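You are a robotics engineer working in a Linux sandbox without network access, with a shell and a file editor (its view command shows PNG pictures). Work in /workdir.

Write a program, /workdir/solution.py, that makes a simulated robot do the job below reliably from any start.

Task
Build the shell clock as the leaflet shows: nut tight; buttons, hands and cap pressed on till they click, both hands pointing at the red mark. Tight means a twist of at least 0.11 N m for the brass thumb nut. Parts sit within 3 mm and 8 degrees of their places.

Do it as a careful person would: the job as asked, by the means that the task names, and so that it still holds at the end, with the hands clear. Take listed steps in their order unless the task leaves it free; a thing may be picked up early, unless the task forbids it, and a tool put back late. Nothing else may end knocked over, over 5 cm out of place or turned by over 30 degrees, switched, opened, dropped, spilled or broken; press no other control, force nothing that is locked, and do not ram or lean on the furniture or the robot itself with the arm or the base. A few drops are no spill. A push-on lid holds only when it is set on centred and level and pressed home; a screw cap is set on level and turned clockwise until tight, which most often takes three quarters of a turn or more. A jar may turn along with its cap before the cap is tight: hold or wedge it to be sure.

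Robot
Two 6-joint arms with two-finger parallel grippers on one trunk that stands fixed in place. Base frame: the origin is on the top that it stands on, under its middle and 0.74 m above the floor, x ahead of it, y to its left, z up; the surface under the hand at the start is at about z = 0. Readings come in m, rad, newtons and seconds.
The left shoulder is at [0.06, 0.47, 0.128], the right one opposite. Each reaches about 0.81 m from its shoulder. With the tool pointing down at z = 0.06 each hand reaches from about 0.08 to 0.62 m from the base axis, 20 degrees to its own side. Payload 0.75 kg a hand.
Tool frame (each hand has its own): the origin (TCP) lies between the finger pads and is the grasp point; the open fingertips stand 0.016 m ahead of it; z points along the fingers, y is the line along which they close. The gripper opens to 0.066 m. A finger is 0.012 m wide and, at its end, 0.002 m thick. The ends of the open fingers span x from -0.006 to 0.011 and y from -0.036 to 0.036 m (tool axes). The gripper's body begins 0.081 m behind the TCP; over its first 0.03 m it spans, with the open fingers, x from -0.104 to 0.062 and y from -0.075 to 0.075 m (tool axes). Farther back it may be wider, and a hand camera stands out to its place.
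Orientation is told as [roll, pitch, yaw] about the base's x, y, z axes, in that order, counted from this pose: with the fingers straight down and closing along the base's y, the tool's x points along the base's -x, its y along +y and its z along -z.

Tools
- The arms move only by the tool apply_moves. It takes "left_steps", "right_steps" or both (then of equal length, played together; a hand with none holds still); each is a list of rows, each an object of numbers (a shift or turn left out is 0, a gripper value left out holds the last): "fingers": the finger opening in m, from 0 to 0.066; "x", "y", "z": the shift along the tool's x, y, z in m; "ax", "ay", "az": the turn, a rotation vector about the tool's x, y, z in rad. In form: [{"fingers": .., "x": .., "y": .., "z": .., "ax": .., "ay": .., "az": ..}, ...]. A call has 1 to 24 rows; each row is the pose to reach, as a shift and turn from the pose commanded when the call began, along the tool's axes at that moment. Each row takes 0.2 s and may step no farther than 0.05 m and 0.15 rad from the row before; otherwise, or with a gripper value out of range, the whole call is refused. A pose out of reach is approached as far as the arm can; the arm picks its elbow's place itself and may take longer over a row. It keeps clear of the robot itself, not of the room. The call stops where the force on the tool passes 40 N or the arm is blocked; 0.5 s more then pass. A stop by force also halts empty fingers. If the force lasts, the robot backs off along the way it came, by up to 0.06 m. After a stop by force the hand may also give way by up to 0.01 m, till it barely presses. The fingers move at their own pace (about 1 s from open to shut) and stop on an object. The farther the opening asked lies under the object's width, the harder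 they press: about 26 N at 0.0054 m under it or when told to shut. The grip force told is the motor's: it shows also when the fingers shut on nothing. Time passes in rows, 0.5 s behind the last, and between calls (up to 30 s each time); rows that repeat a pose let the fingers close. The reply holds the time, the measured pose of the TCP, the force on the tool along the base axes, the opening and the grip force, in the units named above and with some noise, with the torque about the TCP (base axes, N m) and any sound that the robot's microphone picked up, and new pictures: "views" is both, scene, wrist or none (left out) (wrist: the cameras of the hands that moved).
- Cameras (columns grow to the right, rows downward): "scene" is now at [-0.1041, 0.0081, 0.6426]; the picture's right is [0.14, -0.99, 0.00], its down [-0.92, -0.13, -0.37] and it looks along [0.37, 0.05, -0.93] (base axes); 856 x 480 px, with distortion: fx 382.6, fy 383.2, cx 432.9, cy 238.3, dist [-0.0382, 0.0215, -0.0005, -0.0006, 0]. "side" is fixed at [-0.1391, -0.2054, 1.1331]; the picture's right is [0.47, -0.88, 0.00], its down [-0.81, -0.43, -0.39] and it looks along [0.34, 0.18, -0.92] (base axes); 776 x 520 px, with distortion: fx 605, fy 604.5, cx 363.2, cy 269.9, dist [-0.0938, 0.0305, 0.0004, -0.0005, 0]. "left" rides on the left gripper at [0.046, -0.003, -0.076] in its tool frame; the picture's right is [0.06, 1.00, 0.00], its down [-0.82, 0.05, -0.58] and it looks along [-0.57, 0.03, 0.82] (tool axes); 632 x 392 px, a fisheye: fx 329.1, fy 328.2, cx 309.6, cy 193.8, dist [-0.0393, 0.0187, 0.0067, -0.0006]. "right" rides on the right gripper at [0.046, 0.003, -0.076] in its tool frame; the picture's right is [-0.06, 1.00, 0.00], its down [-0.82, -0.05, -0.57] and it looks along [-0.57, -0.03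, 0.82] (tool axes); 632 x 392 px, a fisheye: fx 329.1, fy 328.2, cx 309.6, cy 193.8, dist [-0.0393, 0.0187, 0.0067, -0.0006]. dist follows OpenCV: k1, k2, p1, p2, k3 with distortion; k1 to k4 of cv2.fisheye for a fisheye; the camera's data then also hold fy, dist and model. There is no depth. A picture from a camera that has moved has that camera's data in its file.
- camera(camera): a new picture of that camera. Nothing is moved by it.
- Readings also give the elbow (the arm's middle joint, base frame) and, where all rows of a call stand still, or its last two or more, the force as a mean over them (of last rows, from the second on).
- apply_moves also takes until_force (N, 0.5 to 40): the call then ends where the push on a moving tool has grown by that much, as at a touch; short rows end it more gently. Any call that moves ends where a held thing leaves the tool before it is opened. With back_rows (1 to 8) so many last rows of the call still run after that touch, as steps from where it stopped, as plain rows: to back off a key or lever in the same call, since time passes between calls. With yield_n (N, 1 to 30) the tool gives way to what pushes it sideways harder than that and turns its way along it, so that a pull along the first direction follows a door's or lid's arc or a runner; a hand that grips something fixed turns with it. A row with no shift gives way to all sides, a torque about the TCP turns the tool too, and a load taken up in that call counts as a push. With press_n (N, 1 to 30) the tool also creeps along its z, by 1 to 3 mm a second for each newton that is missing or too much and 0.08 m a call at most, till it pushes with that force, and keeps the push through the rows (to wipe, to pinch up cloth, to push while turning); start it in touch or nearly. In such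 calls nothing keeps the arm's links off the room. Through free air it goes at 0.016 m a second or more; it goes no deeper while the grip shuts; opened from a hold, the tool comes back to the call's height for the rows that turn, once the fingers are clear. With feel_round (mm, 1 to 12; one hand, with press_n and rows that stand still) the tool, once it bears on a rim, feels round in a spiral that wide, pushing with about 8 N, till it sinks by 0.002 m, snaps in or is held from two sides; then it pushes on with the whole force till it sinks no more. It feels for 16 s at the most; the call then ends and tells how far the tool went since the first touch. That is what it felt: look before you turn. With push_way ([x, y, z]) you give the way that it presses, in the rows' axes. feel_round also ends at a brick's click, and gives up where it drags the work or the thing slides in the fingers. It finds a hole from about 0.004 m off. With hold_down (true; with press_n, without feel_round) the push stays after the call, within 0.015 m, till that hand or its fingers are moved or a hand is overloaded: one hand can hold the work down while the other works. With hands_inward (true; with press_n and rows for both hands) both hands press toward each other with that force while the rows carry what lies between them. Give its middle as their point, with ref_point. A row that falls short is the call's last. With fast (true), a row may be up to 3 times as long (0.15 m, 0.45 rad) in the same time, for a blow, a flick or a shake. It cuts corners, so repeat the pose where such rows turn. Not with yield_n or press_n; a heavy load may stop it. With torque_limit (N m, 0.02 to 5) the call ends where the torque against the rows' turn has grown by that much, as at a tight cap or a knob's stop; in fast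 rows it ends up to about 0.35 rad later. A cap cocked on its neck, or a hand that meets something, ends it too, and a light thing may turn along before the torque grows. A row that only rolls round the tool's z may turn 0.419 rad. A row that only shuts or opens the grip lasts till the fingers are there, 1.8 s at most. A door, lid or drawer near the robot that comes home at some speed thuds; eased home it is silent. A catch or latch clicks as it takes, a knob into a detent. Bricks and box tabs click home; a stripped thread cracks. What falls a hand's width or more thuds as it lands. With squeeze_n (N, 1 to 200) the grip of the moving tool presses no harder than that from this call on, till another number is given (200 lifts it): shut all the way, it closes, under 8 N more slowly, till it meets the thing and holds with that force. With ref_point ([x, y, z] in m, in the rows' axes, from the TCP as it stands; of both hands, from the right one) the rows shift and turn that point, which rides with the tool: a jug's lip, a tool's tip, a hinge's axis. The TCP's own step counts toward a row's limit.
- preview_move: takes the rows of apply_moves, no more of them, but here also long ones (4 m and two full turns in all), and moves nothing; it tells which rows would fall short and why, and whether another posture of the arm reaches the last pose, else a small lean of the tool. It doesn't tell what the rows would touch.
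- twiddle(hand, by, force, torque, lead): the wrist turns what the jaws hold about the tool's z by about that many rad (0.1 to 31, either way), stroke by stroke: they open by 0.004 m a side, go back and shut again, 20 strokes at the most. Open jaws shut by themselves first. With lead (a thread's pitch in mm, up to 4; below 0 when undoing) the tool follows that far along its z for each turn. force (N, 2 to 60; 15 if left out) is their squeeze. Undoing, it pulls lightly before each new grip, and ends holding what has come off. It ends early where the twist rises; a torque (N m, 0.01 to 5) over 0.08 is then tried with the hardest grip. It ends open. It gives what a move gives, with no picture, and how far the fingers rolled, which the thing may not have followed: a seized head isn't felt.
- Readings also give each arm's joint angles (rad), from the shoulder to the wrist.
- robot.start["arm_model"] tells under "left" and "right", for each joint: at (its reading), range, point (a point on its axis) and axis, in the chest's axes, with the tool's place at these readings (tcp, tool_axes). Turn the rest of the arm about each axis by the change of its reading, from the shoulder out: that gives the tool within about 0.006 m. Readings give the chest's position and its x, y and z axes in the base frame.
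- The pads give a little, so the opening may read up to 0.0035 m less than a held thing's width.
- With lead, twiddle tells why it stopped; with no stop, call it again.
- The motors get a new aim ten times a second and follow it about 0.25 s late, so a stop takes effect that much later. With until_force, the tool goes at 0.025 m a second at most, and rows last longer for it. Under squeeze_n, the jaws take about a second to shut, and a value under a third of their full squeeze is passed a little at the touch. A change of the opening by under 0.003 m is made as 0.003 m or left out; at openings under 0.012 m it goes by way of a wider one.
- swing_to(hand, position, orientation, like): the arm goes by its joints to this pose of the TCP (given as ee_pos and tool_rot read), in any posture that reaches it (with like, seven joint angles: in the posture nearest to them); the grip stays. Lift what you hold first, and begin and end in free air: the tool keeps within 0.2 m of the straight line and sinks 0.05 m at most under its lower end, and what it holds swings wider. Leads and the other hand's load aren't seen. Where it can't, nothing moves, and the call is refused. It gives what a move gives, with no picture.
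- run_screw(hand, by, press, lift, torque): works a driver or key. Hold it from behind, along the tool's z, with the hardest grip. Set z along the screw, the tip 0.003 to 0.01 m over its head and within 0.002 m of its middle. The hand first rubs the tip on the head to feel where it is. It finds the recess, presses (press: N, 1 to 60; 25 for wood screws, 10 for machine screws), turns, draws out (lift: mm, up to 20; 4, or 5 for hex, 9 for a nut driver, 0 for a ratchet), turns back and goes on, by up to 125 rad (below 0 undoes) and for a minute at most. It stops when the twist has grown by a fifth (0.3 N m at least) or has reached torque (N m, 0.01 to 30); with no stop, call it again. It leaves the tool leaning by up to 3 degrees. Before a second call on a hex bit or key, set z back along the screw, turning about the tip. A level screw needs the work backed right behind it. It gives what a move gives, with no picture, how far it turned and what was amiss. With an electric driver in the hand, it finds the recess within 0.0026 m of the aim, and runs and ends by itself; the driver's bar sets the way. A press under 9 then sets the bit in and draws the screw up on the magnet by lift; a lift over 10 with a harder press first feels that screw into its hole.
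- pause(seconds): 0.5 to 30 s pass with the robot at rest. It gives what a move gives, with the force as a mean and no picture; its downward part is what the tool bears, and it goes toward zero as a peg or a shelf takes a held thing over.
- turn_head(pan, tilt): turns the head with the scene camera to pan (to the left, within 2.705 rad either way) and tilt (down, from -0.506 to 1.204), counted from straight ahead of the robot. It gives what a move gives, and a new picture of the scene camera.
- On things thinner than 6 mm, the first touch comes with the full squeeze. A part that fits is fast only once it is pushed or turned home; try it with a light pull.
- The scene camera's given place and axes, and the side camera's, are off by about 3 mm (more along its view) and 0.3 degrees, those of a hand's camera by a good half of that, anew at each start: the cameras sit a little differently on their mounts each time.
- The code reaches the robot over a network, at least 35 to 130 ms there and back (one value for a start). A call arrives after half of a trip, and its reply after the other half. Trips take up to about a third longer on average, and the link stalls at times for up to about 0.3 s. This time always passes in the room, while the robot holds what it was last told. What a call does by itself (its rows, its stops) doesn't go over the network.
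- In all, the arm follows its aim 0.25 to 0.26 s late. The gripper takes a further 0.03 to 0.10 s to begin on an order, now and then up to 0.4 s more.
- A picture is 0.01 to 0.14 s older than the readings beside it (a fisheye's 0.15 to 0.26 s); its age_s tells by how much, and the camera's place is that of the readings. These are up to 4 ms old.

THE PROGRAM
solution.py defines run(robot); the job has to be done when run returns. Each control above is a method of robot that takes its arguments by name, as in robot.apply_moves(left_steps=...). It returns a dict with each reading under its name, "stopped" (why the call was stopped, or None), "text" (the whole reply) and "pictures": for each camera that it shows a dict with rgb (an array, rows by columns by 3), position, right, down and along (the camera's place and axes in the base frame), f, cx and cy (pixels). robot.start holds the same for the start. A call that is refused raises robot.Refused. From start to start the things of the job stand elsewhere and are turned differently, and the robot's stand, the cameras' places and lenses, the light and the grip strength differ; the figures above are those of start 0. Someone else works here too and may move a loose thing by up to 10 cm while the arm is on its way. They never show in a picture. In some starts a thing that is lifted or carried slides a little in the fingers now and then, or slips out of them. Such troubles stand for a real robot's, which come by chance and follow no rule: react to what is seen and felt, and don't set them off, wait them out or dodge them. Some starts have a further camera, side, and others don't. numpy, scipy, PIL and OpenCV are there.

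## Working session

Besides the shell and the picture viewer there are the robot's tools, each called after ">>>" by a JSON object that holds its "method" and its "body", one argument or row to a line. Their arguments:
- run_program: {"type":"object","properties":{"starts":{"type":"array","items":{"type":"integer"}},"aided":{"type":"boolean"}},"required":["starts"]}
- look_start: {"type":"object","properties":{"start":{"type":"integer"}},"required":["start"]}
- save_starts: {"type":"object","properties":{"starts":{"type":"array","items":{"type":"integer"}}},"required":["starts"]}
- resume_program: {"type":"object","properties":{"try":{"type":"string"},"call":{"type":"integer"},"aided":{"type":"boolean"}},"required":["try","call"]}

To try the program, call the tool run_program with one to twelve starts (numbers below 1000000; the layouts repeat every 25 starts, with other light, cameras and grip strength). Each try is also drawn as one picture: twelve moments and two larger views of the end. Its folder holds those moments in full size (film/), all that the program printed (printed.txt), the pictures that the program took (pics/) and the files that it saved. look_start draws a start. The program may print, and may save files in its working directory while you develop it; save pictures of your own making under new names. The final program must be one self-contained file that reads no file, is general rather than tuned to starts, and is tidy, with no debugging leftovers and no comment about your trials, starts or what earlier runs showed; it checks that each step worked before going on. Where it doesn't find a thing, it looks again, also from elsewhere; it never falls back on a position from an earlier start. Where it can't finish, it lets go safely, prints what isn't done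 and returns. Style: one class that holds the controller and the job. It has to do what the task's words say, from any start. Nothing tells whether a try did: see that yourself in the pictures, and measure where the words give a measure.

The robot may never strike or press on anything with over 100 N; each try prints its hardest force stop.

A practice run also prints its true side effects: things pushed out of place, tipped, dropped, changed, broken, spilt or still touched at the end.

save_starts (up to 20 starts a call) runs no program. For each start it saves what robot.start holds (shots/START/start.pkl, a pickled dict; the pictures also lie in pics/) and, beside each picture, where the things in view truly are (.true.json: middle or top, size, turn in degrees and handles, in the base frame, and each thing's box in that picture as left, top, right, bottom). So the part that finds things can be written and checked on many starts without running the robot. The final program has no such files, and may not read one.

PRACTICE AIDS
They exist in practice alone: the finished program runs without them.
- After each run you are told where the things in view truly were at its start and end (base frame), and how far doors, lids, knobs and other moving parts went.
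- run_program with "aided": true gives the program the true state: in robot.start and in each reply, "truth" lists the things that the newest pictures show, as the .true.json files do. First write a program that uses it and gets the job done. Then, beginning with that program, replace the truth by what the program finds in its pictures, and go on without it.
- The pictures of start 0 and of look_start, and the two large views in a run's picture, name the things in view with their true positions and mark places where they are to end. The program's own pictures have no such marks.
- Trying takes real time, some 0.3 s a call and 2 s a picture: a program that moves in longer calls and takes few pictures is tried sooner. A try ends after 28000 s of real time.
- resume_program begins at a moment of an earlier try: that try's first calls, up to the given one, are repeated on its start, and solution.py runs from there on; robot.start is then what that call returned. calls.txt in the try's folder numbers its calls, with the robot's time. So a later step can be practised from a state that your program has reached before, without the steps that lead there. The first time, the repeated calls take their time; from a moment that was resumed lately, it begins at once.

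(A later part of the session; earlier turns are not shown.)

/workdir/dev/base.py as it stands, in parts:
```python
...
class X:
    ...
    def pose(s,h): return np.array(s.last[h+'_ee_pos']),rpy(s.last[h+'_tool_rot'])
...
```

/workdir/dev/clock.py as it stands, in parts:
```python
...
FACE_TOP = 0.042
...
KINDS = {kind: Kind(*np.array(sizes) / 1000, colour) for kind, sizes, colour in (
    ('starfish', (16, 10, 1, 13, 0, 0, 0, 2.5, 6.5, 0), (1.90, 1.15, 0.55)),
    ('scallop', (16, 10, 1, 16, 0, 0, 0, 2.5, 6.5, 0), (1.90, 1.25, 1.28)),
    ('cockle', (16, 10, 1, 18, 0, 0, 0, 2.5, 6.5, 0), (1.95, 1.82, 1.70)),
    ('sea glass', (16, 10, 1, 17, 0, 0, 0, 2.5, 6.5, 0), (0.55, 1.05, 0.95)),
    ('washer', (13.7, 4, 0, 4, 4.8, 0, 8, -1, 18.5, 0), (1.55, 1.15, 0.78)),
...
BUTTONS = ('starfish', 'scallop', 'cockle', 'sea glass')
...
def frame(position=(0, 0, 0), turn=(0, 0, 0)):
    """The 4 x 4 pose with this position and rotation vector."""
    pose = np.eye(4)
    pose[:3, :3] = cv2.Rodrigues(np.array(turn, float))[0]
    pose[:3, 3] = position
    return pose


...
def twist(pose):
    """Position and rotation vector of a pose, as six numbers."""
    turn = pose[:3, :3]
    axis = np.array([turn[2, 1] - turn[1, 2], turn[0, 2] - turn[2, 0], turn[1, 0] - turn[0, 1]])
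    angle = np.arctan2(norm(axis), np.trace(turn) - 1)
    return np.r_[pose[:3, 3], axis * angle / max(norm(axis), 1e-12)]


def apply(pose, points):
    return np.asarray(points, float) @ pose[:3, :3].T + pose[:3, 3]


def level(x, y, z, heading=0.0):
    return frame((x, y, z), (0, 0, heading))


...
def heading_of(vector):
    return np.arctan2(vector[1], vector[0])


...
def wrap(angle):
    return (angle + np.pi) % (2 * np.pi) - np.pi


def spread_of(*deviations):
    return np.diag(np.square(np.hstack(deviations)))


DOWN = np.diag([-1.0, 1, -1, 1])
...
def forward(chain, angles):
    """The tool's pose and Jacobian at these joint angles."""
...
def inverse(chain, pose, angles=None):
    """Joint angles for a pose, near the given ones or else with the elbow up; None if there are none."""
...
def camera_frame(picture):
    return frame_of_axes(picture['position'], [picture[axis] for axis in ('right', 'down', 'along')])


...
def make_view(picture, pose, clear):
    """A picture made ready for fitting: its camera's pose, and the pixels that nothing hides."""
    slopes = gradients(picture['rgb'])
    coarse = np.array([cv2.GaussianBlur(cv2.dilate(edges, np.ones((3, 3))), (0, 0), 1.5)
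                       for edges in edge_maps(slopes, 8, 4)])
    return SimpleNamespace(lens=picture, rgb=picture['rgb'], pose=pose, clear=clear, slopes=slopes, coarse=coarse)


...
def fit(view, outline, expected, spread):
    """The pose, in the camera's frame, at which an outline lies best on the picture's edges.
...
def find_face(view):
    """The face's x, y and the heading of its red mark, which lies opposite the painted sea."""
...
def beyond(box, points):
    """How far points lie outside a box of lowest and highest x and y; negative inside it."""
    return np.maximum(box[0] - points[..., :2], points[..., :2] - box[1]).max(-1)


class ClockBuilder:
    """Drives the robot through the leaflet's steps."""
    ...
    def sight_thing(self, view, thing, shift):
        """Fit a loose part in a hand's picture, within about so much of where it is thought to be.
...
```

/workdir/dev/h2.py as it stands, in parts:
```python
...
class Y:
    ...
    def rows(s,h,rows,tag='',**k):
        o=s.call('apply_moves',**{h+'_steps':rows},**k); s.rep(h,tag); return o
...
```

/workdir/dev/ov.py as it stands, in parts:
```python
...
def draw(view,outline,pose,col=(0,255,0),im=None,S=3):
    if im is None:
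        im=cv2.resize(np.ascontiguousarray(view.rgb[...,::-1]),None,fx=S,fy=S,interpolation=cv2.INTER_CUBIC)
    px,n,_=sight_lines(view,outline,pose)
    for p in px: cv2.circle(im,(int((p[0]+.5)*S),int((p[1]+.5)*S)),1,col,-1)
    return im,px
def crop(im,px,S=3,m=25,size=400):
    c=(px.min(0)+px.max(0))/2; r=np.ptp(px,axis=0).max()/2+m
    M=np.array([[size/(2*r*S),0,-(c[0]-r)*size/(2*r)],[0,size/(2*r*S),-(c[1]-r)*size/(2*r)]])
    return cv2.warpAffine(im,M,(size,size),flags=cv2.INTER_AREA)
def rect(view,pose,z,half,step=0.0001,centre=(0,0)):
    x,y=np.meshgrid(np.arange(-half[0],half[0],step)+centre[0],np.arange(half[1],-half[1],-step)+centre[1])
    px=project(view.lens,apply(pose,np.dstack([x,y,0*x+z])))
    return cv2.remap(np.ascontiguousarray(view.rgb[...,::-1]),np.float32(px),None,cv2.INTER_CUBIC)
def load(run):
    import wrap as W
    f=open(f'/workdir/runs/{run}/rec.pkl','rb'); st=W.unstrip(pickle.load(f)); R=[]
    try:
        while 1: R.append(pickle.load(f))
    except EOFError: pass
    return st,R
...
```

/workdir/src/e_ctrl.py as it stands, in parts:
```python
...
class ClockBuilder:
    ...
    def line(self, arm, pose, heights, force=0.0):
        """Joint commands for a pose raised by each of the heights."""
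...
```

```bash
cd /workdir; cat dev/wrap.py; cat dev/t_loose.py; cat dev/mk_loose.py; cat dev/ed.py; cat dev/sm.py
```

```text
"""Development wrapper: logs, overlays, state snapshots, replay."""
import sys,os,time,pickle,json,copy,traceback,functools
sys.path.insert(0,'/workdir/dev')
import clock
from clock import *
import ov
np.set_printoptions(precision=1,suppress=True,linewidth=220,floatmode='fixed')
KEYS={'time','chest position','chest axes','head pan, tilt'}|{h+k for h in ('left_','right_') for k in ('ee_pos','tool_rot','contact_force','wrist_torque','opening','finger_force','joint angles','elbow','mean force')}
def extra(o): return [l for l in o['text'].split('\n') if l.split(':')[0] not in KEYS and 'joints allow' not in l and l!='taken' and 'stops so far' not in l]
def strip(o):
    o=dict(o)
    if o.get('pictures'): o['pictures']={k:{**p,'rgb':cv2.imencode('.png',p['rgb'])[1]} for k,p in o['pictures'].items()}
    return o
def unstrip(o):
    o=dict(o)
    if o.get('pictures'): o['pictures']={k:{**p,'rgb':cv2.imdecode(p['rgb'],1)} for k,p in o['pictures'].items()}
    return o
real_fit=clock.fit; real_loose=clock.fit_loose
class Dev(ClockBuilder):
    out='.'; quiet=False
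    def __init__(s,robot,snap=None):
        s.f=open(s.out+'/log.txt','w'); s.n=0; s.nf=0; s.depth=0; s.stack=[]; s.rec=open(s.out+'/rec.pkl','wb'); os.makedirs(s.out+'/ov',exist_ok=True); os.makedirs(s.out+'/snap',exist_ok=True)
        pickle.dump(strip(robot.start),s.rec)
        clock.fit=s.fit; clock.fit_loose=s.fit_loose
        if snap is None: super().__init__(robot)
        else:
            s.__dict__.update(pickle.load(open(snap,'rb'))); s.robot=robot; s.readings.update(robot.start)
    def snap(s,tag):
        d={k:v for k,v in s.__dict__.items() if k not in('f','rec','robot','depth','stack')}
        d['readings']={k:v for k,v in d['readings'].items() if k!='pictures'}
        pickle.dump(d,open('%s/snap/%04d_%s.pkl'%(s.out,s.n,tag.replace(' ','_')),'wb'))
    def pr(s,*a): print('%4d'%s.n+' '*s.depth,*a,file=s.f,flush=True)
    def call(s,control,**k):
        o=super().call(control,**k); s.n+=1
        pickle.dump((control,k,strip(o)),s.rec); s.rec.flush()
        ex=extra(o) if control not in('camera','turn_head') else []
        if ex: s.pr('TEXT',str(ex)[:400])
        return o
    def fit_loose(s,view,kind,place,floors,leaning,shift):
        s.quiet=True; s.seen=[]; pose=real_loose(view,kind,place,floors,leaning,shift); s.quiet=False
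        f=max(s.seen,key=lambda f:f.merit)
        if f.score: f.step=twist(inv(place)@(view.pose@f.pose if pose is None else pose))
        s.fit(view,partial(part_outline,kind),inv(view.pose)@place,None,f); return pose
    def fit(s,view,outline,expected,spread,f=None):
        f=f or real_fit(view,outline,expected,spread); s.nf+=not s.quiet
        tag=s.stack[-1] if s.stack else ''
        if s.quiet: s.seen.append(f); return f
        if f.score: s.pr('fit',s.nf,tag,'%.2f n%d'%(f.score,f.count),f.step*1000)
        else: s.pr('fit',s.nf,tag,'nothing')
        try:
            im,px=ov.draw(view,outline,expected,(0,0,255),S=2)
            if f.score: im,px=ov.draw(view,outline,f.pose,(0,255,0),im,S=2)
            if tag not in('sight_face',) and len(px): im=ov.crop(im,px,S=2,m=20,size=320)
            cv2.putText(im,'%d %.2f'%(s.nf,f.score),(3,im.shape[0]-6),0,.6,(255,255,0),2)
            cv2.imwrite('%s/ov/%04d_%s.jpg'%(s.out,s.nf,tag),im)
        except Exception as e: s.pr('overlay',e)
        return f
    def truth(s,name): return [t for t in s.readings.get('truth') or [] if name in t['name']]
    def st(s,arm):
        r=s.readings; return 'tip %s F %s T %.2f op %.1f/%.0f'%(apply(s.tool(arm),PAD)*1000,np.array(r[arm.name+'_contact_force']),r[arm.name+'_wrist_torque'][2],s.opening(arm)*1000,r[arm.name+'_finger_force'])
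    def move(s,arm,aims,fingers=None,**k):
        r=super().move(arm,aims,fingers,**k)
        if s.stack and s.stack[-1] not in('align','travel','rise') and 'align' not in s.stack:
            s.pr(s.stack[-1],s.st(arm) if not arm.held else 'held-seat %s F %s T %.2f J7 %.2f op %.1f'%(s._miss(arm)[:3],np.array(s.readings[arm.name+'_contact_force']),s.twist_on(arm),s.read_angles(arm)[5],s.opening(arm)*1000),k or '')
        return r
    def align(s,arm,pose,*a,**k):
        n=s.n; s.stack.append('align'); m=super().align(arm,pose,*a,**k); s.stack.pop()
        s.pr('align x%d'%(s.n-n),m,s.miss_of(arm,pose)*1000,'lag',arm.lag*1000); return m
    def plan(s,step,*a):
        t=time.process_time(); r=super().plan(step,*a)
        s.pr('PLAN' if len(a[1])>1 else 'replan',step,'t=%.0f'%s.readings['time'],r and '%s cost %.1f at %s turn %d tilt %.0f spot %s'%(r.arm.name,r.cost,r.thing.pose[:3,3]*1000,np.degrees(heading_of(-r.tool[:3,0])),np.degrees(slant_of(r.hold@DOWN)),None if r.spot is None else r.spot[:3,3]*1000),'cpu %.1f'%(time.process_time()-t))
        return r
    def survey(s):
        r=super().survey(); s.pr('survey',r,'face',s.state[12:]*1000,' '.join('%s:%.1f'%((t.kind or '?')[:3],t.doubt) for t in s.things)); return r
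    def try_step(s,step):
        s.snap(step[0]+str(step[1] or '')); r=super().try_step(step); s.pr('STEP',step,r); return r
    def say_truth(s,word):
        for t in s.truth(word): s.pr('NOTE truth',t['name'],np.array(t['centre'])*1000,t['yaw'],'tilt',t['tilt'],t.get('foot_top_z'))
def traced(name):
    def m(s,*a,**k):
        s.stack.append(name)
        if name in('mount','finish','pull_tight','fasten'): s.snap(name)
        try: r=getattr(ClockBuilder,name)(s,*a,**k)
        finally: s.stack.pop()
        if name in('locate','inspect','pick') and not s._step[1]: s.say_truth(s._step[0].split()[0] if 'hand' in s._step[0] else s._step[0].split()[-1])
        if name in SAY: s.pr(name,'->',getattr(r,'name',r) if not isinstance(r,np.ndarray) else 'pose' if r.ndim>1 else r*1000)
        if name=='sight_face' and r:
            arm=a[0]; s.pr('  off',s.state[arm.offsets]*1000,'face',s.state[12:]*1000,*(['held-seat',getattr(s,'_miss')(arm)] if arm.held and hasattr(s,'_step') else []))
        return r
    setattr(Dev,name,m)
SAY=('pick','mount','set_down','tighten','press_top','turn_hand','locate','fasten','pull_tight','visit','regrip_nut','insert','sink','inspect','shift_face')
for n in SAY+('push_home','descend','sight_face','sight_thing','sight_held','calibrate_mount','travel','rise','finish','screw'):
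    if hasattr(ClockBuilder,n): traced(n)
def _miss(s,arm):
    h=inv(s.seat(s._step))@s.tool(arm)@arm.held.pose; return np.r_[h[:3,3],h[:2,2],heading_of(h[:3,0])]*1000
Dev._miss=_miss
_ts=Dev.try_step
def _try(s,step): s._step=step; return _ts(s,step)
Dev.try_step=_try
def guarded(d,f):
    try: f()
    except Exception: traceback.print_exc(); d.pr(traceback.format_exc())
    print('done',len(d.placed),'calls',d.n,'t',d.readings['time'],'cpu',round(time.process_time()))
from ov import *
import clock,time
np.set_printoptions(precision=1,suppress=True,linewidth=200,floatmode='fixed')
cases=pickle.load(open('loose.pkl','rb')); st=pickle.load(open('../shots/0/start.pkl','rb')); c=ClockBuilder(SimpleNamespace(start=st))
half=int(sys.argv[1]); E=[]; ims=[]; T=time.time()
real=clock.best_of; last=[None]
def bo(f): last[0]=real(f); return last[0]
clock.best_of=bo
for i,k in enumerate(cases):
    if i%2!=half: continue
    rgb=cv2.imdecode(k['png'],1); v=make_view({**k['lens'],'rgb':rgb},k['pose'],np.float32(cv2.imdecode(k['clear'],0)))
    c.mat,c.state=k['mat'],k['state']
    th=SimpleNamespace(kind=k['kind'],pose=level(*k['at']),on_face=k['at'][2]>.04,radius=KINDS[k['kind']].radius,lean=None); c.things=[th]
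    ok=c.sight_thing(v,th,0.004 if k['first'] else 0.003); t=k['truth']
    if t is None: print(k['run'],k['n'],k['kind'],'ABSENT',ok,'%.2f'%last[0].score); continue
    e=np.r_[th.pose[:2,3]-t['centre'][:2],th.pose[2,3]-t['foot_top_z'][0]]*1000
    if ok: E.append(np.r_[e,last[0].score])
    if not ok or norm(e[:2])>4.5 or abs(e[2])>3 or th.lean is not None or last[0].score<.65:
        print(k['run'],k['n'],k['kind'],ok,'was',k['score'],'now %.2f'%last[0].score,e,'lean',th.lean and round(th.lean),'tilt',t['tilt'],'edge %.0f'%(1000*beyond(c.mat,np.array(t['centre']))))
        if last[0].score:
            im,px=draw(v,partial(part_outline,k['kind']),last[0].pose,S=2); im=crop(im,px,S=2,m=20,size=240); cv2.putText(im,'%s %d'%(k['run'][-2:],k['n']),(3,234),0,.6,(255,255,0),2); ims.append(im)
E=np.array(E); print(len(E),'sd',E.std(0)[:3],'score %.2f'%E[:,3].mean(),'%.0fs'%(time.time()-T))
ims+=[0*ims[0]]*(-len(ims)%5); cv2.imwrite('../view/l%d.png'%half,np.vstack([np.hstack(ims[i:i+5]) for i in range(0,len(ims),5)]))
"""collect the sight_thing views of runs, with truth, in loose.pkl"""
from ov import *
import re,glob,os
import wrap as W
cases=pickle.load(open('loose.pkl','rb')) if os.path.exists('loose.pkl') else []
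for run in sys.argv[1:]:
    cases=[c for c in cases if c['run']!=run]
    L=open(f'../runs/{run}/log.txt').read().split('\n'); want=[]
    for l in L:
        m=re.search(r"(PLAN|replan) \('([\w ]+)'.* at \[([^\]]*)\]",l)
        if m: kind,at,first=m.group(2),np.array(m.group(3).split(),float)/1000,m.group(1)=='PLAN'
        m=re.search(r"^ *(\d+) fit (\d+) sight_thing (\S+)",l)
        if m: want.append((int(m.group(1)),kind,at,first,m.group(3))); first=False
    V=views(run,[w[0] for w in want]); st,R=load(run)
    snaps=sorted(glob.glob(f'../runs/{run}/snap/*.pkl'))
    for n,kind,at,first,score in want:
        if 'hand' in kind or kind=='cap': continue
        s=pickle.load(open([f for f in snaps if int(os.path.basename(f)[:4])>=n-8][0] if int(os.path.basename(snaps[-1])[:4])>=n-8 else snaps[-1],'rb'))
        T=[t for t in R[n-1][2].get('truth') or [] if kind in t['name']]
        t=min(T,key=lambda t:norm(t['centre'][:2]-at[:2]),default=None)
        if t is not None and norm(t['centre'][:2]-at[:2])>.015: t=None
        v=V[n]; lens={k:x for k,x in v.lens.items() if k!='rgb'}
        cases.append(dict(run=run,n=n,kind=kind,at=at,first=first,score=score,truth=t,mat=s['mat'],state=s['state'],png=cv2.imencode('.png',v.rgb)[1],lens=lens,pose=v.pose,clear=cv2.imencode('.png',np.uint8(v.clear))[1]))
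pickle.dump(cases,open('loose.pkl','wb')); print(len(cases))
def sub(p,*pairs):
    p='/workdir/'+p; s=open(p).read()
    for a,b in pairs:
        assert s.count(a)==1,(p,s.count(a),a)
        s=s.replace(a,b)
    open(p,'w').write(s)
def between(p,a,b,new):
    p='/workdir/'+p; s=open(p).read(); i=s.index(a); j=s.index(b,i+1) if b else len(s)
    open(p,'w').write(s[:i]+new+s[j:])
"""python sm.py run [from to]: compact story of a run"""
import sys,re
lo,hi=(int(sys.argv[2]),int(sys.argv[3])) if len(sys.argv)>3 else (0,1e9)
out=''
for l in open(f'/workdir/runs/{sys.argv[1]}/log.txt'):
    w=l.split()
    if not w or not w[0].isdigit(): out+=l; continue
    if not lo<=int(w[0])<=hi: continue
    t=re.sub(r'\s+',' ',l[5:]).strip().replace('[ ','[')
    if w[1]=='PLAN': out+='\n%s %s'%(w[0],re.sub(r' cpu.*| spot None| turn \d+','',t[5:]))
    elif w[1]=='descend' and 'held-seat' in t: out+=' '+re.search(r'\[.*?\]',t).group()+'F'+re.search(r'F \[[^\]]* (\S+)\]',t).group(1)
    elif w[1]=='TEXT': out+=' <'+('snap' if 'snap' in t else 'pop' if 'pop' in t else t[7:60])+'>'
    elif w[1]=='locate': out+=' loc'+t.split('->')[1].strip()
    elif '->' in w and w[1] not in('sink','regrip_nut') and (w[3]!='True' or w[1] not in('pick','mount','inspect','fasten')): out+=' %s@%s=%s'%(w[1],w[0],w[3][0])
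    elif w[1]=='replan' and 'spot None' not in t: out+=' replan'+t.split('tilt')[-1].split('cpu')[0]
    elif w[1]=='STEP': out+=' => '+w[-1]
    elif w[1] in('tw','NOTE'): out+='\n  '+t
print(out)
```

```bash
cd /workdir; cat dev/k3.py; cat dev/p1.py; cat dev/ov.py; ls runs/019_start39 | head -20; ls runs
```

```text
from ov import *
from scipy.optimize import least_squares
np.set_printoptions(precision=1,suppress=True,linewidth=220,floatmode='fixed')
D=pickle.load(open('k2.pkl','rb'))
for key,r in D.items():
    arm=r['arm']
    if len(r['face'])<8: continue
    e=np.array([twist(inv(forward(arm,q)[0])@T) for _,q,T,F in r['face']])*1000
    print(key,len(r['face']),len(r['part']),'tool-frame error mean',e.mean(0),'sd',e.std(0))
    def model(x,q): return forward(arm,q+x[:6])[0]@frame(x[6:9],x[9:12])
    for name,sg in (('joints',[.05]*6+[1e-6]*6),('tool',[1e-6]*6+[.01]*3+[.1]*3),('both',[.015]*6+[.005]*3+[.06]*3)):
        def res(x,part=True):
            a=[twist(inv(model(x,q))@T)/([.001]*3+[.005]*3) for _,q,T,F in r['face']]
            b=[(apply(model(x,q),p)-w)/.001 for _,q,p,w in r['part']] if part else []
            return np.concatenate(a+b+[x/sg])
        x=least_squares(res,np.zeros(12),x_scale=sg).x; z=res(x); n=len(r['face'])
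        a=z[:6*n].reshape(-1,6)*([1]*3+[5]*3); b=z[6*n:-12].reshape(-1,3)
        print('  %-6s'%name,x[:6]*1000,x[6:]*1000,'rms face',np.sqrt((a**2).mean(0)),'part',np.sqrt((b**2).mean(0)) if len(b) else '')
from ov import *
import time
for s in map(int,sys.argv[1:]):
    st=pickle.load(open(f'../shots/{s}/start.pkl','rb'))
    c=ClockBuilder(SimpleNamespace(start=st,camera=lambda camera:{**st,'text':''}))
    for a in c.arms: a.parked=True
    c.survey(); out=[]; T=time.time()
    for step in STEPS:
        things=[t for t in c.things if t.kind==step[0] and not c.covered(t)]
        t=time.time(); r=c.plan(step,things,c.arms)
        if r is None: out.append('%s%s:%s'%(step[0][:3],step[1] or '','NONE%s'%np.round(things[0].place,2) if things else 'unseen'))
        elif r.spot is not None or r.cost>3: out.append('%s%s:%.0f%s'%(step[0][:3],step[1] or '',r.cost,'r'*(r.spot is not None)))
        if r: c.things=[x for x in c.things if x is not r.thing]
        c.placed.append(step)
    print(s,np.round(c.state[12:],2),'%.0fs'%(time.time()-T),' '.join(out),flush=True)
"""overlay helpers for development"""
from clock import *
import pickle,sys,json
sys.path.insert(0,'/workdir'); from montage import montage
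np.set_printoptions(precision=4,suppress=True,linewidth=200)
def draw(view,outline,pose,col=(0,255,0),im=None,S=3):
    if im is None:
        im=cv2.resize(np.ascontiguousarray(view.rgb[...,::-1]),None,fx=S,fy=S,interpolation=cv2.INTER_CUBIC)
    px,n,_=sight_lines(view,outline,pose)
    for p in px: cv2.circle(im,(int((p[0]+.5)*S),int((p[1]+.5)*S)),1,col,-1)
    return im,px
def crop(im,px,S=3,m=25,size=400):
    c=(px.min(0)+px.max(0))/2; r=np.ptp(px,axis=0).max()/2+m
    M=np.array([[size/(2*r*S),0,-(c[0]-r)*size/(2*r)],[0,size/(2*r*S),-(c[1]-r)*size/(2*r)]])
    return cv2.warpAffine(im,M,(size,size),flags=cv2.INTER_AREA)
def rect(view,pose,z,half,step=0.0001,centre=(0,0)):
    x,y=np.meshgrid(np.arange(-half[0],half[0],step)+centre[0],np.arange(half[1],-half[1],-step)+centre[1])
    px=project(view.lens,apply(pose,np.dstack([x,y,0*x+z])))
    return cv2.remap(np.ascontiguousarray(view.rgb[...,::-1]),np.float32(px),None,cv2.INTER_CUBIC)
def load(run):
    import wrap as W
    f=open(f'/workdir/runs/{run}/rec.pkl','rb'); st=W.unstrip(pickle.load(f)); R=[]
    try:
        while 1: R.append(pickle.load(f))
    except EOFError: pass
    return st,R
def views(run,calls):
    """views at these call numbers (1-based), with the filter state that the log shows last before them"""
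    import wrap as W,re
    st,R=load(run); c=ClockBuilder(SimpleNamespace(start=st)); out={}
    offs=[(int(l.split()[0]),np.array(re.findall(r'-?\d+\.\d',l)[:9],float)/1000) for l in open(f'/workdir/runs/{run}/log.txt') if '  off ' in l]
    for i,(ct,k,o) in enumerate(R,1):
        c.readings.update(o)
        if ct=='camera' and k['camera']!='scene':
            arm=c.arms[k['camera']=='right']
            for n,v in offs:
                if n==i: c.state[arm.offsets]=v[:6]; c.state[12:]=v[6:]
            if not arm.calibrated or i in calls:
                p=W.unstrip(o)['pictures'][arm.name]
                if not arm.calibrated: c.calibrate_mount(arm,p)
                if i in calls:
                    out[i]=make_view(p,c.tool(arm)@arm.mount,finger_mask(p,arm.mount,c.opening(arm))); out[i].mount=arm.mount; out[i].face=c.face()
    return out
calls.txt
film
film.png
log.txt
ov
pics
printed.txt
rec.pkl
snap
solution.py
002_start2
004_start2
005_start2
005_start4
006_start2
007_start1
008_start2
008_start27
009_start0
009_start2
010_start0
010_start8
011_start0
011_start2
011_start3
012_start0
012_start2
012_start3
012_start4
012_start5
012_start6
013_start0
013_start11
013_start2
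013_start3
013_start6
013_start7
014_start3
015_start3
016_start3
017_start11
018_start0
018_start1
018_start14
018_start18
018_start2
018_start20
018_start3
018_start8
019_start25
019_start32
019_start39
019_start49
020_start25
020_start49
```

```bash
cd /workdir/dev; python k3.py 2>&1 | grep -v "^  tool\|^  both"; cat k2.py
```

```text
('019_start25', 'left') 36 16 tool-frame error mean [ -3.6  -0.1   0.5 -59.0 -22.0  49.5] sd [ 1.0  2.7  1.1 24.0 33.3 11.9]
  joints [ 28.2  12.2 -18.3 -74.6   6.3  -7.7] [-0.0 -0.0 -0.0 -0.0  0.0  0.0] rms face [1.2 0.7 0.4 2.9 1.6 4.7] part [2.1 0.3 0.3]
('019_start32', 'left') 46 13 tool-frame error mean [  0.6   1.0  -2.2  -6.1   5.5 -31.4] sd [0.9 0.8 0.4 5.9 4.1 4.0]
  joints [ 1.1  0.2 -7.1 -8.7 13.1 33.6] [-0.0 -0.0 -0.0  0.0  0.0 -0.0] rms face [0.5 0.5 0.4 1.8 1.6 3.5] part [0.2 0.4 0.5]
('019_start39', 'left') 8 8 tool-frame error mean [  -5.7   -8.2   -4.5    8.3  -40.3 -101.5] sd [ 1.8  2.1  0.5 11.1  3.6  3.0]
  joints [ 14.2 -12.6  13.1  -4.5 -39.7 116.3] [ 0.0 -0.0 -0.0 -0.0 -0.0 -0.0] rms face [1.3 0.8 0.7 1.7 3.3 3.0] part [1.4 2.2 0.9]
('019_start39', 'right') 64 26 tool-frame error mean [  -1.4    0.0    2.5   52.8   -5.2 -129.2] sd [ 3.0  2.6  0.6 83.3 53.7 16.8]
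  joints [  48.5   10.5   -9.8 -121.3   -7.4  -37.0] [-0.0  0.0 -0.0  0.0 -0.0 -0.0] rms face [0.8 1.3 0.4 3.5 2.2 4.4] part [2.7 1.0 0.5]
('019_start49', 'left') 37 18 tool-frame error mean [ -2.2  -7.8  -2.2  38.7 -29.5 -55.0] sd [ 4.9  5.2  0.4 33.5 27.2  8.4]
  joints [  0.9 -13.4  14.3  50.8 -40.0  50.1] [ 0.0 -0.0  0.0  0.0 -0.0 -0.0] rms face [1.6 1.6 0.8 2.6 4.2 5.8] part [2.1 2.1 1.1]
"""true tool poses against read ones"""
from ov import *
import re,wrap as W
out={}
for run in sys.argv[1:]:
    st,R=load(run); c=ClockBuilder(SimpleNamespace(start=st))
    L=open(f'../runs/{run}/log.txt').read().split('\n')
    offs={int(l.split()[0]):np.array(re.findall(r'-?\d+\.\d',l)[:9],float)/1000 for l in L if '  off ' in l}
    loose={k['n']:k for k in pickle.load(open('loose.pkl','rb')) if k['run']==run and k['truth']}
    for i,(ct,k,o) in enumerate(R,1):
        c.readings.update(o)
        if ct!='camera' or k['camera']=='scene': continue
        arm=c.arms[k['camera']=='right']
        if not arm.calibrated: c.calibrate_mount(arm,W.unstrip(o)['pictures'][arm.name])
        rec=out.setdefault((run,arm.name),dict(arm=arm,face=[],part=[]))
        if i in offs:
            c.state[arm.offsets]=offs[i][:6]; c.state[12:]=offs[i][6:]
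            t=[t for t in o.get('truth') or [] if 'face' in t['name']]
            if t:
                F=level(*t[0]['centre'][:2],FACE_TOP,np.radians(t[0]['yaw']+90))
                rec['face'].append((i,c.read_angles(arm),F@inv(c.face())@c.tool(arm),F))
        if i in loose and float(loose[i]['score'])>.8:
            q=loose[i]; t=q['truth']
            if t['tilt']: continue
            rgb=cv2.imdecode(q['png'],1); v=make_view({**q['lens'],'rgb':rgb},q['pose'],np.float32(cv2.imdecode(q['clear'],0)))
            f=fit(v,partial(part_outline,q['kind']),inv(v.pose)@level(*q['at'][:2],t['foot_top_z'][0]),spread_of(.005,.005,.002,.02,.02,.1))
            if f.score>.8: rec['part'].append((i,c.read_angles(arm),(arm.mount@f.pose)[:3,3],np.r_[t['centre'][:2],t['foot_top_z'][0]]))
pickle.dump(out,open('k2.pkl','wb'))
```

```bash
cd /workdir/dev; cat > k4.py <<'EOF'
"""simulate the filter on recorded sightings with different priors"""
from ov import *
np.set_printoptions(precision=1,suppress=True,linewidth=220,floatmode='fixed')
D=pickle.load(open('k2.pkl','rb'))
def prior(arm,sj,sp):
    I=np.diag(1/np.square(sj))
    if sp:
        s=np.sign(arm.shoulder[1]); P=[(0.3,0.0),(0.4,0.25),(0.25,0.25),(0.4,0.47)]
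        for x,y in P:
            J=forward(arm,inverse(arm,frame((x,s*y,0.06))@DOWN))[1][:3]; I+=J.T@J/sp**2/len(P)
    return inv(I)
def sim(run,sj,sp,parts,drift=(0.0003,0.004),sh=0.05,seed=0):
    rng=np.random.default_rng(seed)
    ev=[]; arms={}
    for (r,name),rec in D.items():
        if r!=run: continue
        arms[name]=rec['arm']; ev+=[(e[0],'f',name,e) for e in rec['face']]+[(e[0],'p',name,e) for e in rec['part']]
    ev.sort(key=lambda e:e[0]); x=np.zeros(15); P=np.zeros((15,15))
    for a in arms.values(): P[a.offsets,a.offsets]=prior(a,sj,sp); a.seen_from=None
    last=None; out=[]; hd=[]; shift=rng.normal(0,.003,2); hs=np.zeros(2)
    for n,t,name,e in ev:
        a=arms[name]; q=e[1]
        if a.seen_from is not None: P[a.offsets,a.offsets]+=(drift[0]+drift[1]*min(norm((q-a.seen_from)*(1,1,1,1,1,.3)),1))**2*np.eye(6)
        a.seen_from=q
        if t=='f':
            T,F=e[2:]; f=np.r_[F[:2,3],heading_of(F[:3,0])]
            if last is None or norm(f-last)>.02:
                x[12:]=f+np.r_[shift+hs,rng.normal(0,.02)]; P[12:,:]=P[:,12:]=0; P[12:,12:]=spread_of(.005,.005,sh)
            else: P[12:,12:]+=spread_of(.001,.001,.008)
            last=f
            h=lambda s:inv(forward(a,q+s[a.offsets])[0])@level(*s[12:14],FACE_TOP,s[14]); Z=inv(T)@F
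            H=np.array([twist(inv(h(x))@h(x+1e-5*u))/1e-5 for u in np.eye(15)]).T
            K=P@H.T@inv(H@P@H.T+spread_of([.0004]*3,[.003]*3)); x=x+K@twist(inv(h(x))@Z); P=P-K@H@P
            hd.append(wrap(x[14]-f[2])); hs=x[12:14]-f[:2]-shift
        else:
            p,w=e[2:]; h=lambda s:apply(forward(a,q+s[a.offsets])[0],p); z=w+np.r_[shift+hs,0]
            out.append(h(x)-z)
            if parts:
                H=np.array([(h(x+1e-5*u)-h(x))/1e-5 for u in np.eye(15)]).T
                K=P@H.T@inv(H@P@H.T+spread_of(.003,.003,.002)); x=x+K@(z+np.r_[rng.normal(0,.0015,2),0]-h(x)); P=P-K@H@P
    out=np.array(out)*1000; d=norm(out[:,:2],axis=1)
    return '%4.1f/%4.1f z%3.1f h%3.0f'%(np.sqrt((d**2).mean()),d.max(),np.abs(out[:,2]).max(),1000*np.abs(hd[4:]).mean())
for sj,sp in (([.02]*6,0),([.03,.015,.015,.06,.04,.06],0),([.06]*6,.005),([.06]*6,.003)):
  for parts in (0,1):
    for dr in ((.0003,.004),(.0003,.002)):
      print(sj[0],sp,parts,dr[1],' | '.join(sim(r,np.array(sj),sp,parts,dr) for r in sorted({k[0] for k in D})))
EOF
python k4.py
cat > h1.py <<'EOF'
from ov import *
import glob
E=[]
for d in sorted(glob.glob('../shots/*')):
    st=pickle.load(open(d+'/start.pkl','rb')); p=st['pictures']['scene']
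    v=make_view(p,camera_frame(p),np.ones(p['rgb'].shape[:2],np.float32)); f=find_face(v)
    T=json.load(open(glob.glob(d+'/pics/*scene.true.json')[0])); T=T if isinstance(T,list) else T['things']
    t=[t for t in T if 'face' in t['name']][0]
    if f is None: print(d,None); continue
    E.append([*(f[:2]-t['centre'][:2])*1000,1000*wrap(f[2]-np.radians(t['yaw']+90))])
E=np.array(E); print(E.mean(0),E.std(0),np.abs(E).max(0))
EOF
python h1.py
```

```text
0.02 0 0 0.004  1.6/ 2.8 z0.5 h  6 |  2.5/ 3.5 z1.4 h  6 |  5.4/13.8 z3.0 h 12 |  2.7/ 4.7 z2.2 h 19
0.02 0 0 0.002  1.4/ 2.8 z0.5 h  5 |  2.6/ 3.6 z1.4 h  6 |  5.1/13.8 z3.0 h 10 |  2.6/ 4.7 z2.1 h 17
0.02 0 1 0.004  2.1/ 3.8 z0.9 h  9 |  2.6/ 4.2 z1.3 h  8 |  3.2/13.8 z1.7 h  9 |  3.4/ 6.8 z2.5 h 27
0.02 0 1 0.002  2.0/ 3.4 z0.9 h  8 |  2.9/ 4.6 z1.5 h  9 |  3.3/13.8 z1.6 h  7 |  3.8/ 6.7 z2.4 h 25
0.03 0 0 0.004  2.2/ 3.4 z0.8 h  7 |  2.2/ 3.0 z1.4 h  6 |  3.5/ 9.3 z2.1 h  7 |  1.8/ 3.3 z1.8 h  5
0.03 0 0 0.002  2.0/ 3.0 z0.8 h  7 |  2.3/ 3.2 z1.4 h  7 |  3.5/ 9.3 z2.0 h  7 |  1.7/ 3.4 z1.7 h  5
0.03 0 1 0.004  2.6/ 4.6 z1.2 h 12 |  2.0/ 3.6 z1.4 h  8 |  2.5/ 9.3 z1.4 h  5 |  1.6/ 3.0 z1.8 h  6
0.03 0 1 0.002  2.6/ 4.4 z1.2 h 12 |  2.3/ 3.7 z1.4 h  9 |  2.5/ 9.3 z1.4 h  4 |  1.7/ 3.0 z1.7 h  5
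0.06 0.005 0 0.004  1.9/ 3.0 z0.6 h  6 |  1.3/ 2.0 z1.6 h  4 |  3.8/ 8.3 z2.4 h  8 |  2.0/ 3.8 z2.0 h  7
0.06 0.005 0 0.002  1.8/ 3.1 z0.6 h  6 |  1.3/ 2.0 z1.5 h  4 |  3.7/ 8.3 z2.2 h  7 |  1.9/ 3.6 z1.8 h  6
0.06 0.005 1 0.004  2.2/ 3.9 z1.1 h 10 |  1.0/ 1.8 z1.5 h  4 |  2.8/ 8.3 z1.4 h  5 |  1.9/ 3.5 z2.1 h 10
0.06 0.005 1 0.002  2.2/ 3.6 z1.1 h  9 |  1.1/ 1.9 z1.5 h  4 |  2.8/ 8.3 z1.6 h  4 |  2.1/ 3.3 z1.9 h  8
0.06 0.003 0 0.004  2.1/ 3.1 z1.0 h  7 |  1.2/ 2.0 z1.6 h  5 |  4.0/ 9.1 z2.6 h  8 |  2.1/ 3.8 z2.2 h  7
0.06 0.003 0 0.002  2.0/ 2.9 z1.0 h  7 |  1.3/ 2.0 z1.6 h  4 |  3.8/ 9.0 z2.4 h  9 |  1.9/ 3.7 z2.0 h  6
0.06 0.003 1 0.004  2.2/ 3.8 z1.1 h 10 |  0.9/ 1.7 z1.6 h  4 |  2.9/ 9.1 z1.6 h  6 |  1.6/ 3.1 z2.2 h  8
0.06 0.003 1 0.002  2.2/ 3.6 z1.1 h  9 |  0.9/ 1.7 z1.6 h  4 |  2.9/ 9.0 z1.8 h  5 |  1.6/ 3.0 z2.0 h  7
[ 1.0556  0.6667 -0.4922] [ 3.7561  3.3747 20.8987] [ 8.      8.     91.4237]
```

```bash
cd /workdir/dev; cat > t_loose.py <<'EOF'
from ov import *
import clock,time
np.set_printoptions(precision=1,suppress=True,linewidth=200,floatmode='fixed')
cases=pickle.load(open('loose.pkl','rb')); st=pickle.load(open('../shots/0/start.pkl','rb')); c=ClockBuilder(SimpleNamespace(start=st))
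half=int(sys.argv[1]); E=[]; ims=[]; T=time.time()
real=clock.best_of; last=[None]
def bo(f): last[0]=real(f); return last[0]
clock.best_of=bo
for i,k in enumerate(cases):
    if i%2!=half or (len(sys.argv)>2 and sys.argv[2] not in k['kind']+k['run']): continue
    rgb=cv2.imdecode(k['png'],1); v=make_view({**k['lens'],'rgb':rgb},k['pose'],np.float32(cv2.imdecode(k['clear'],0)))
    c.mat,c.state=k['mat'],k['state']
    th=SimpleNamespace(kind=k['kind'],pose=level(*k['at']),on_face=k['at'][2]>.04,radius=KINDS[k['kind']].radius,lean=None); c.things=[th]
    ok=c.sight_thing(v,th,0.004 if k['first'] else 0.003); t=k['truth']
    if t is None: print(k['run'],k['n'],k['kind'],'ABSENT',ok,'%.2f'%last[0].score); continue
    e=np.r_[th.pose[:2,3]-t['centre'][:2],th.pose[2,3]-t['foot_top_z'][0]]*1000
    if ok: E.append(np.r_[e,last[0].score])
    if not ok or abs(e[2])>3 or th.lean is not None or last[0].score<.7:
        print(k['run'],k['n'],k['kind'],ok,'was',k['score'],'now %.2f'%last[0].score,e,'lean',th.lean and round(th.lean),'tilt',t['tilt'],'edge %.0f'%(1000*beyond(c.mat,np.array(t['centre']))))
        if last[0].score:
            im,px=draw(v,partial(part_outline,k['kind']),last[0].pose,S=2); im=crop(im,px,S=2,m=20,size=240); cv2.putText(im,'%s %d'%(k['run'][-2:],k['n']),(3,234),0,.6,(255,255,0),2); ims.append(im)
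E=np.array(E); print(len(E),'sd',E.std(0)[:3],'score %.2f'%E[:,3].mean(),'%.0fs'%(time.time()-T))
if ims: ims+=[0*ims[0]]*(-len(ims)%5); cv2.imwrite('../view/l%d.png'%half,np.vstack([np.hstack(ims[i:i+5]) for i in range(0,len(ims),5)]))
EOF
(python t_loose.py 0 > /tmp/l0.txt &  python t_loose.py 1 > /tmp/l1.txt; wait); cat /tmp/l0.txt /tmp/l1.txt
```

```text
019_start25 21 starfish True was 0.85 now 0.85 [ 2.8  2.8 -7.5] lean None tilt 0 edge -22
019_start25 243 cockle True was 0.64 now 0.64 [ 1.6  2.4 -0.6] lean None tilt 0 edge 37
019_start25 272 sea glass True was 0.56 now 0.56 [ 2.0  3.0 -0.7] lean None tilt 0 edge 47
019_start32 263 cockle ABSENT False 0.12
019_start32 272 cockle True was 0.57 now 0.57 [-1.0  0.4 -0.9] lean None tilt 0 edge 69
019_start32 382 sea glass True was 0.47 now 0.46 [ 4.1  1.6 -0.7] lean None tilt 0 edge 57
019_start32 478 sea glass False was 0.53 now 0.53 [ 1.5 -0.7  0.0] lean None tilt 0 edge -6
019_start32 518 sea glass ABSENT False 0.48
019_start39 267 cockle True was 0.88 now 0.65 [16.2  6.1 -0.2] lean None tilt 0 edge -79
019_start39 354 sea glass True was 0.86 now 0.86 [ 4.9 -0.3 -3.6] lean -104 tilt 0 edge -0
019_start39 432 sea glass True was 0.91 now 0.86 [10.2 -8.3  3.9] lean 89 tilt 0 edge 8
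019_start49 177 scallop True was 0.71 now 0.69 [ 2.2 -1.2 -0.6] lean None tilt 0 edge -41
019_start49 211 scallop True was 0.74 now 0.75 [ 9.6 -8.5 -7.0] lean 61 tilt 0 edge 0
019_start49 362 cockle True was 0.75 now 0.76 [ 8.8 -5.7 -6.6] lean -144 tilt 0 edge 5
019_start49 477 sea glass True was 0.72 now 0.72 [ 6.3 -5.1 -7.5] lean 154 tilt 0 edge -2
61 sd [4.1 4.0 2.0] score 0.82 25s
019_start25 246 cockle True was 0.50 now 0.51 [ 1.5  2.2 -0.9] lean None tilt 0 edge 37
019_start25 275 sea glass True was 0.54 now 0.54 [ 1.6  3.1 -0.8] lean None tilt 0 edge 47
019_start32 268 cockle True was 0.60 now 0.60 [-1.0  0.4 -0.9] lean None tilt 0 edge 69
019_start32 354 sea glass True was 0.87 now 0.87 [ 2.1 -5.3 -3.0] lean 103 tilt 0 edge -5
019_start32 378 sea glass True was 0.50 now 0.49 [ 3.8  1.5 -0.7] lean None tilt 0 edge 57
019_start32 473 sea glass False was 0.54 now 0.56 [ 1.5 -0.7  0.0] lean None tilt 0 edge -6
019_start32 483 sea glass False was 0.52 now 0.52 [ 1.5 -0.7  0.0] lean None tilt 0 edge -6
019_start32 582 sea glass ABSENT False 0.46
019_start39 25 starfish ABSENT True 0.88
019_start39 146 scallop True was 0.93 now 0.69 [15.9  7.4 -0.7] lean None tilt 0 edge -33
019_start39 368 sea glass True was 0.89 now 0.84 [ 6.4 -1.3 -2.7] lean -136 tilt 0 edge -0
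019_start39 426 sea glass True was 0.85 now 0.85 [ 14.4 -11.7  -2.8] lean 138 tilt 0 edge 6
019_start39 487 sea glass ABSENT True 0.84
019_start49 365 cockle True was 0.64 now 0.64 [ 8.0 -2.5 -0.9] lean None tilt 0 edge 5
59 sd [3.9 4.0 0.9] score 0.84 24s
```

```bash
cd /workdir/view; python -c "
import cv2,numpy as np
a=cv2.imread('l0.png');b=cv2.imread('l1.png');cv2.imwrite('l.png',np.vstack([a,b]))"
```

```text
(no output)
```

View /workdir/view/l.png

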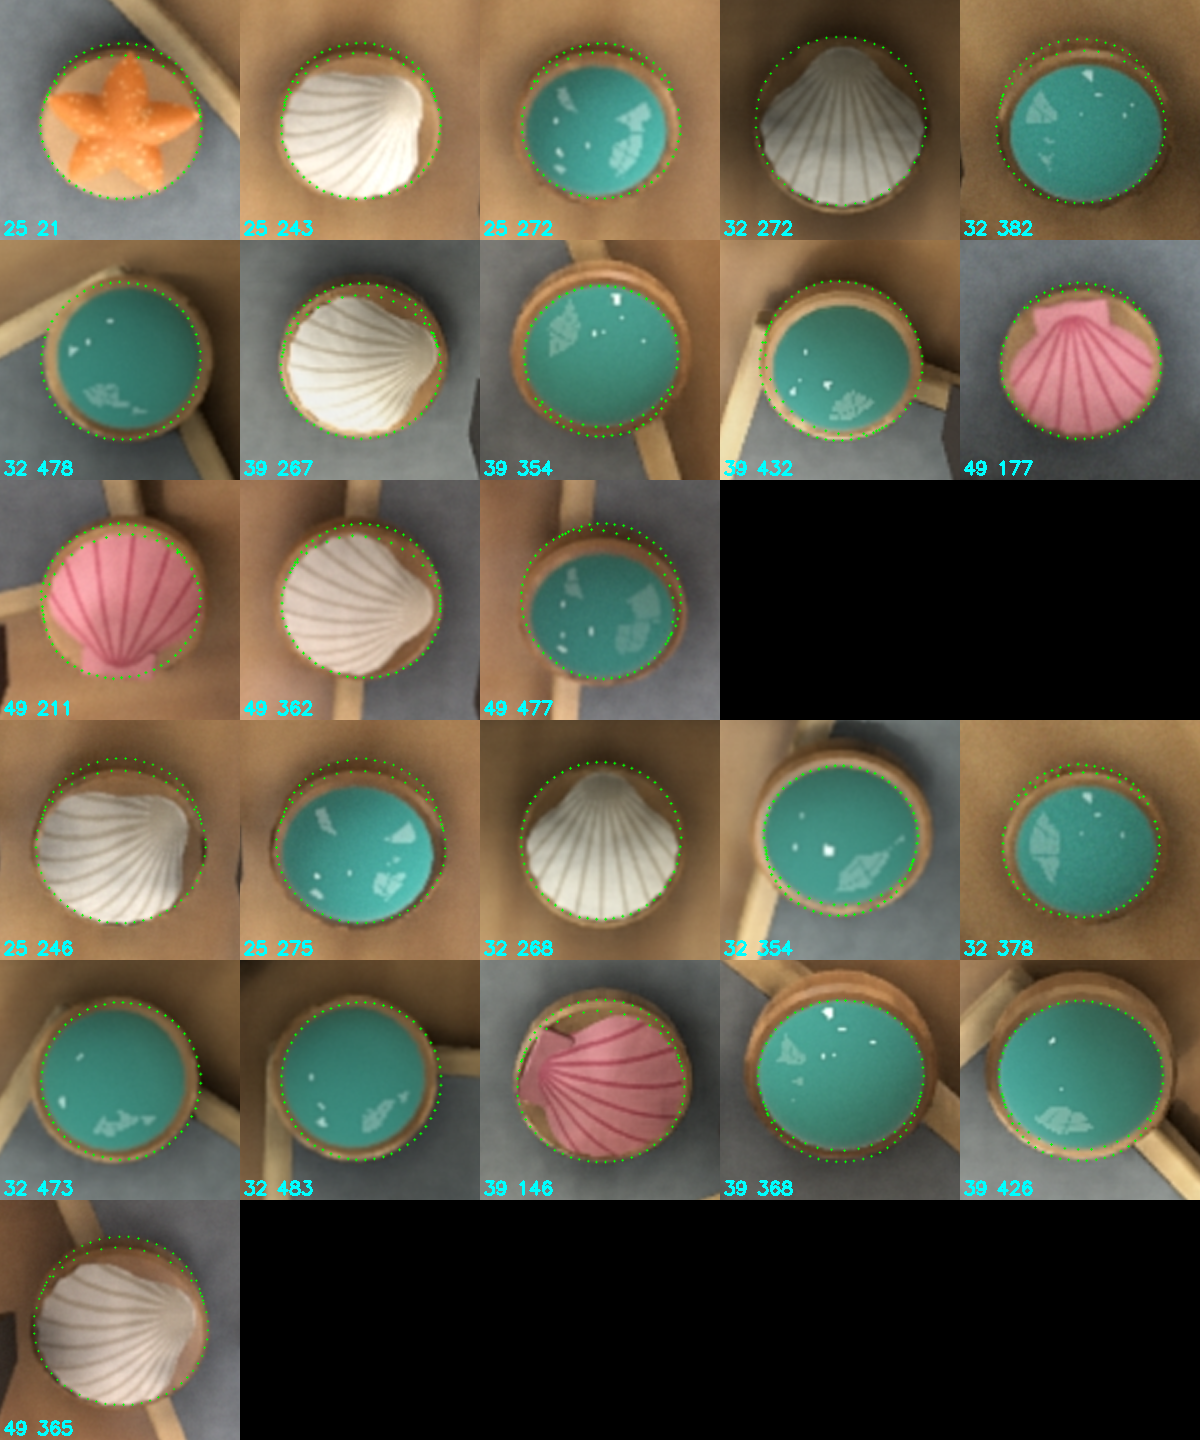

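```bash
cd /workdir/dev; cat > sh1.py <<'EOF'
from ov import *
cases=pickle.load(open('loose.pkl','rb')); rows={}
for k in cases:
    t=k['truth']
    if t is None or k['kind'] not in BUTTONS or t['tilt'] or float(k['score'])<.85 or beyond(k['mat'],np.array(t['centre']))>-.025: continue
    rgb=cv2.imdecode(k['png'],1); v=make_view({**k['lens'],'rgb':rgb},k['pose'],np.float32(cv2.imdecode(k['clear'],0)))
    f=fit(v,partial(part_outline,k['kind']),inv(v.pose)@level(*k['at'][:2],t['foot_top_z'][0],np.radians(t['yaw'])),spread_of(.005,.005,.002,.02,.02,.001))
    if f.score<.85: continue
    im=rect(v,f.pose,0.0105,(.02,.02),.0002); eye=inv(f.pose)[:3,3]
    cv2.circle(im,(100,100),80,(0,255,0),1); cv2.line(im,(100,100),(int(100+300*eye[0]),int(100-300*eye[1])),(255,0,0),1)
    rows.setdefault(k['kind'],[]).append(im)
print({k:len(v) for k,v in rows.items()})
out=[]
for k,v in rows.items():
    m=np.uint8(np.mean(v,0)); v=[m]+v[::max(1,len(v)//5)][:5]; v+=[0*m]*(6-len(v)); out.append(np.hstack(v))
cv2.imwrite('../view/s.png',np.vstack(out))
EOF
python sh1.py
```

```text
{'scallop': 16, 'cockle': 17, 'sea glass': 12, 'starfish': 3}
```

View /workdir/view/s.png

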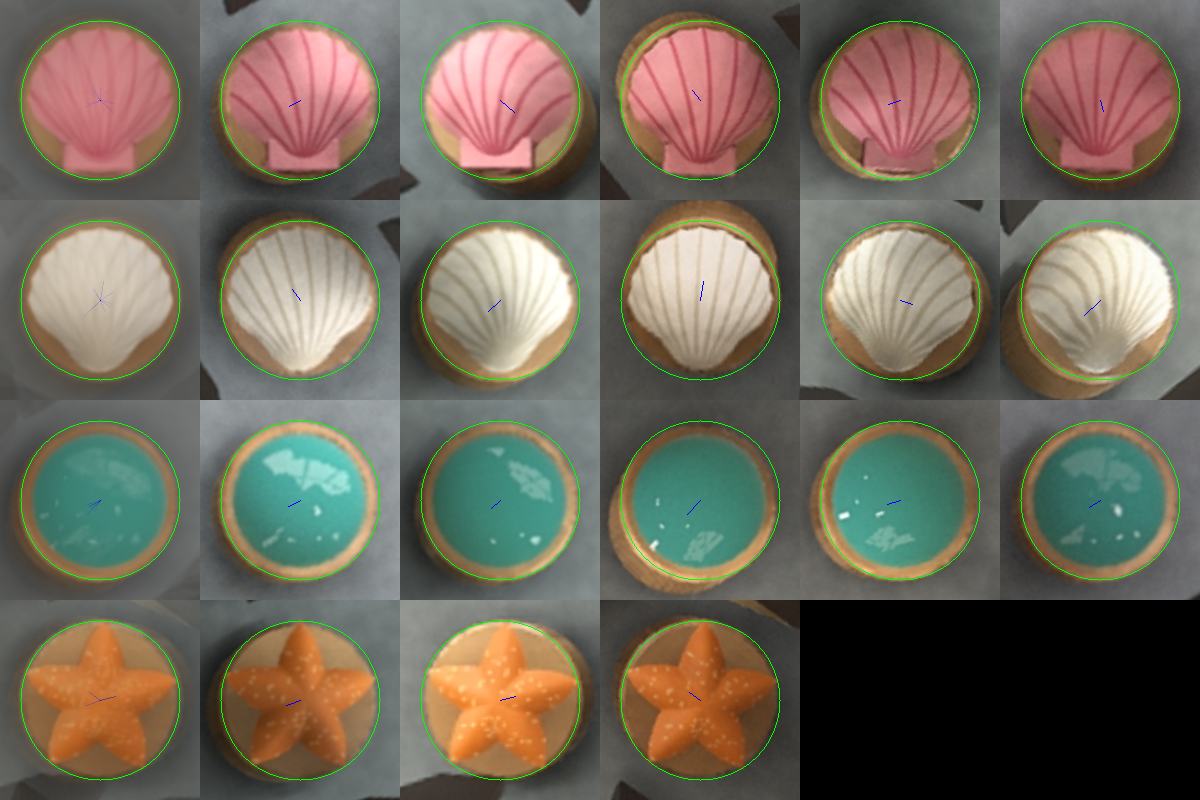

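```bash
cd /workdir; ls view | head -60; ls runs/002_start2/pics | head -30; ls start0 start0/pics
```

```text
a.png
b.png
c.png
l.png
l0.png
l1.png
med_left.png
med_right.png
s.png
000_left.json
000_left.png
000_right.json
000_right.png
000_scene.json
000_scene.png
000_side.json
000_side.png
start0:
pics

start0/pics:
000_left.json
000_left.png
000_right.json
000_right.png
000_scene.json
000_scene.png
000_side.json
000_side.png
```

```bash
cd /workdir; ls . runs/004_start2/pics runs/005_start2/pics | head -90; python -c "
import cv2
a=cv2.imread('start0/pics/000_scene.png'); print(a.shape)"
```

```text
.:
__pycache__
dev
montage.py
pics
runs
shots
solution.py
src
start0
view

runs/004_start2/pics:
000_left.json
000_left.png
000_right.json
000_right.png
000_scene.json
000_scene.png
000_side.json
000_side.png
001_scene.json
001_scene.png
002_left.json
002_left.png
003_left.json
003_left.png
004_left.json
004_left.png
006_left.json
006_left.png
007_left.json
007_left.png
008_left.json
008_left.png
009_left.json
009_left.png
011_left.json
011_left.png
012_left.json
012_left.png
014_left.json
014_left.png
016_left.json
016_left.png
018_left.json
018_left.png
020_left.json
020_left.png
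022_right.json
022_right.png
024_right.json
024_right.png
025_right.json
025_right.png
026_right.json
026_right.png
027_right.json
027_right.png
029_right.json
029_right.png
030_right.json
030_right.png
031_right.json
031_right.png
033_right.json
033_right.png

runs/005_start2/pics:
000_left.json
000_left.png
000_right.json
000_right.png
000_scene.json
000_scene.png
000_side.json
000_side.png
002_left.json
002_left.png
003_left.json
003_left.png
005_left.json
005_left.png
006_left.json
006_left.png
007_left.json
007_left.png
009_left.json
009_left.png
(480, 856, 3)
```

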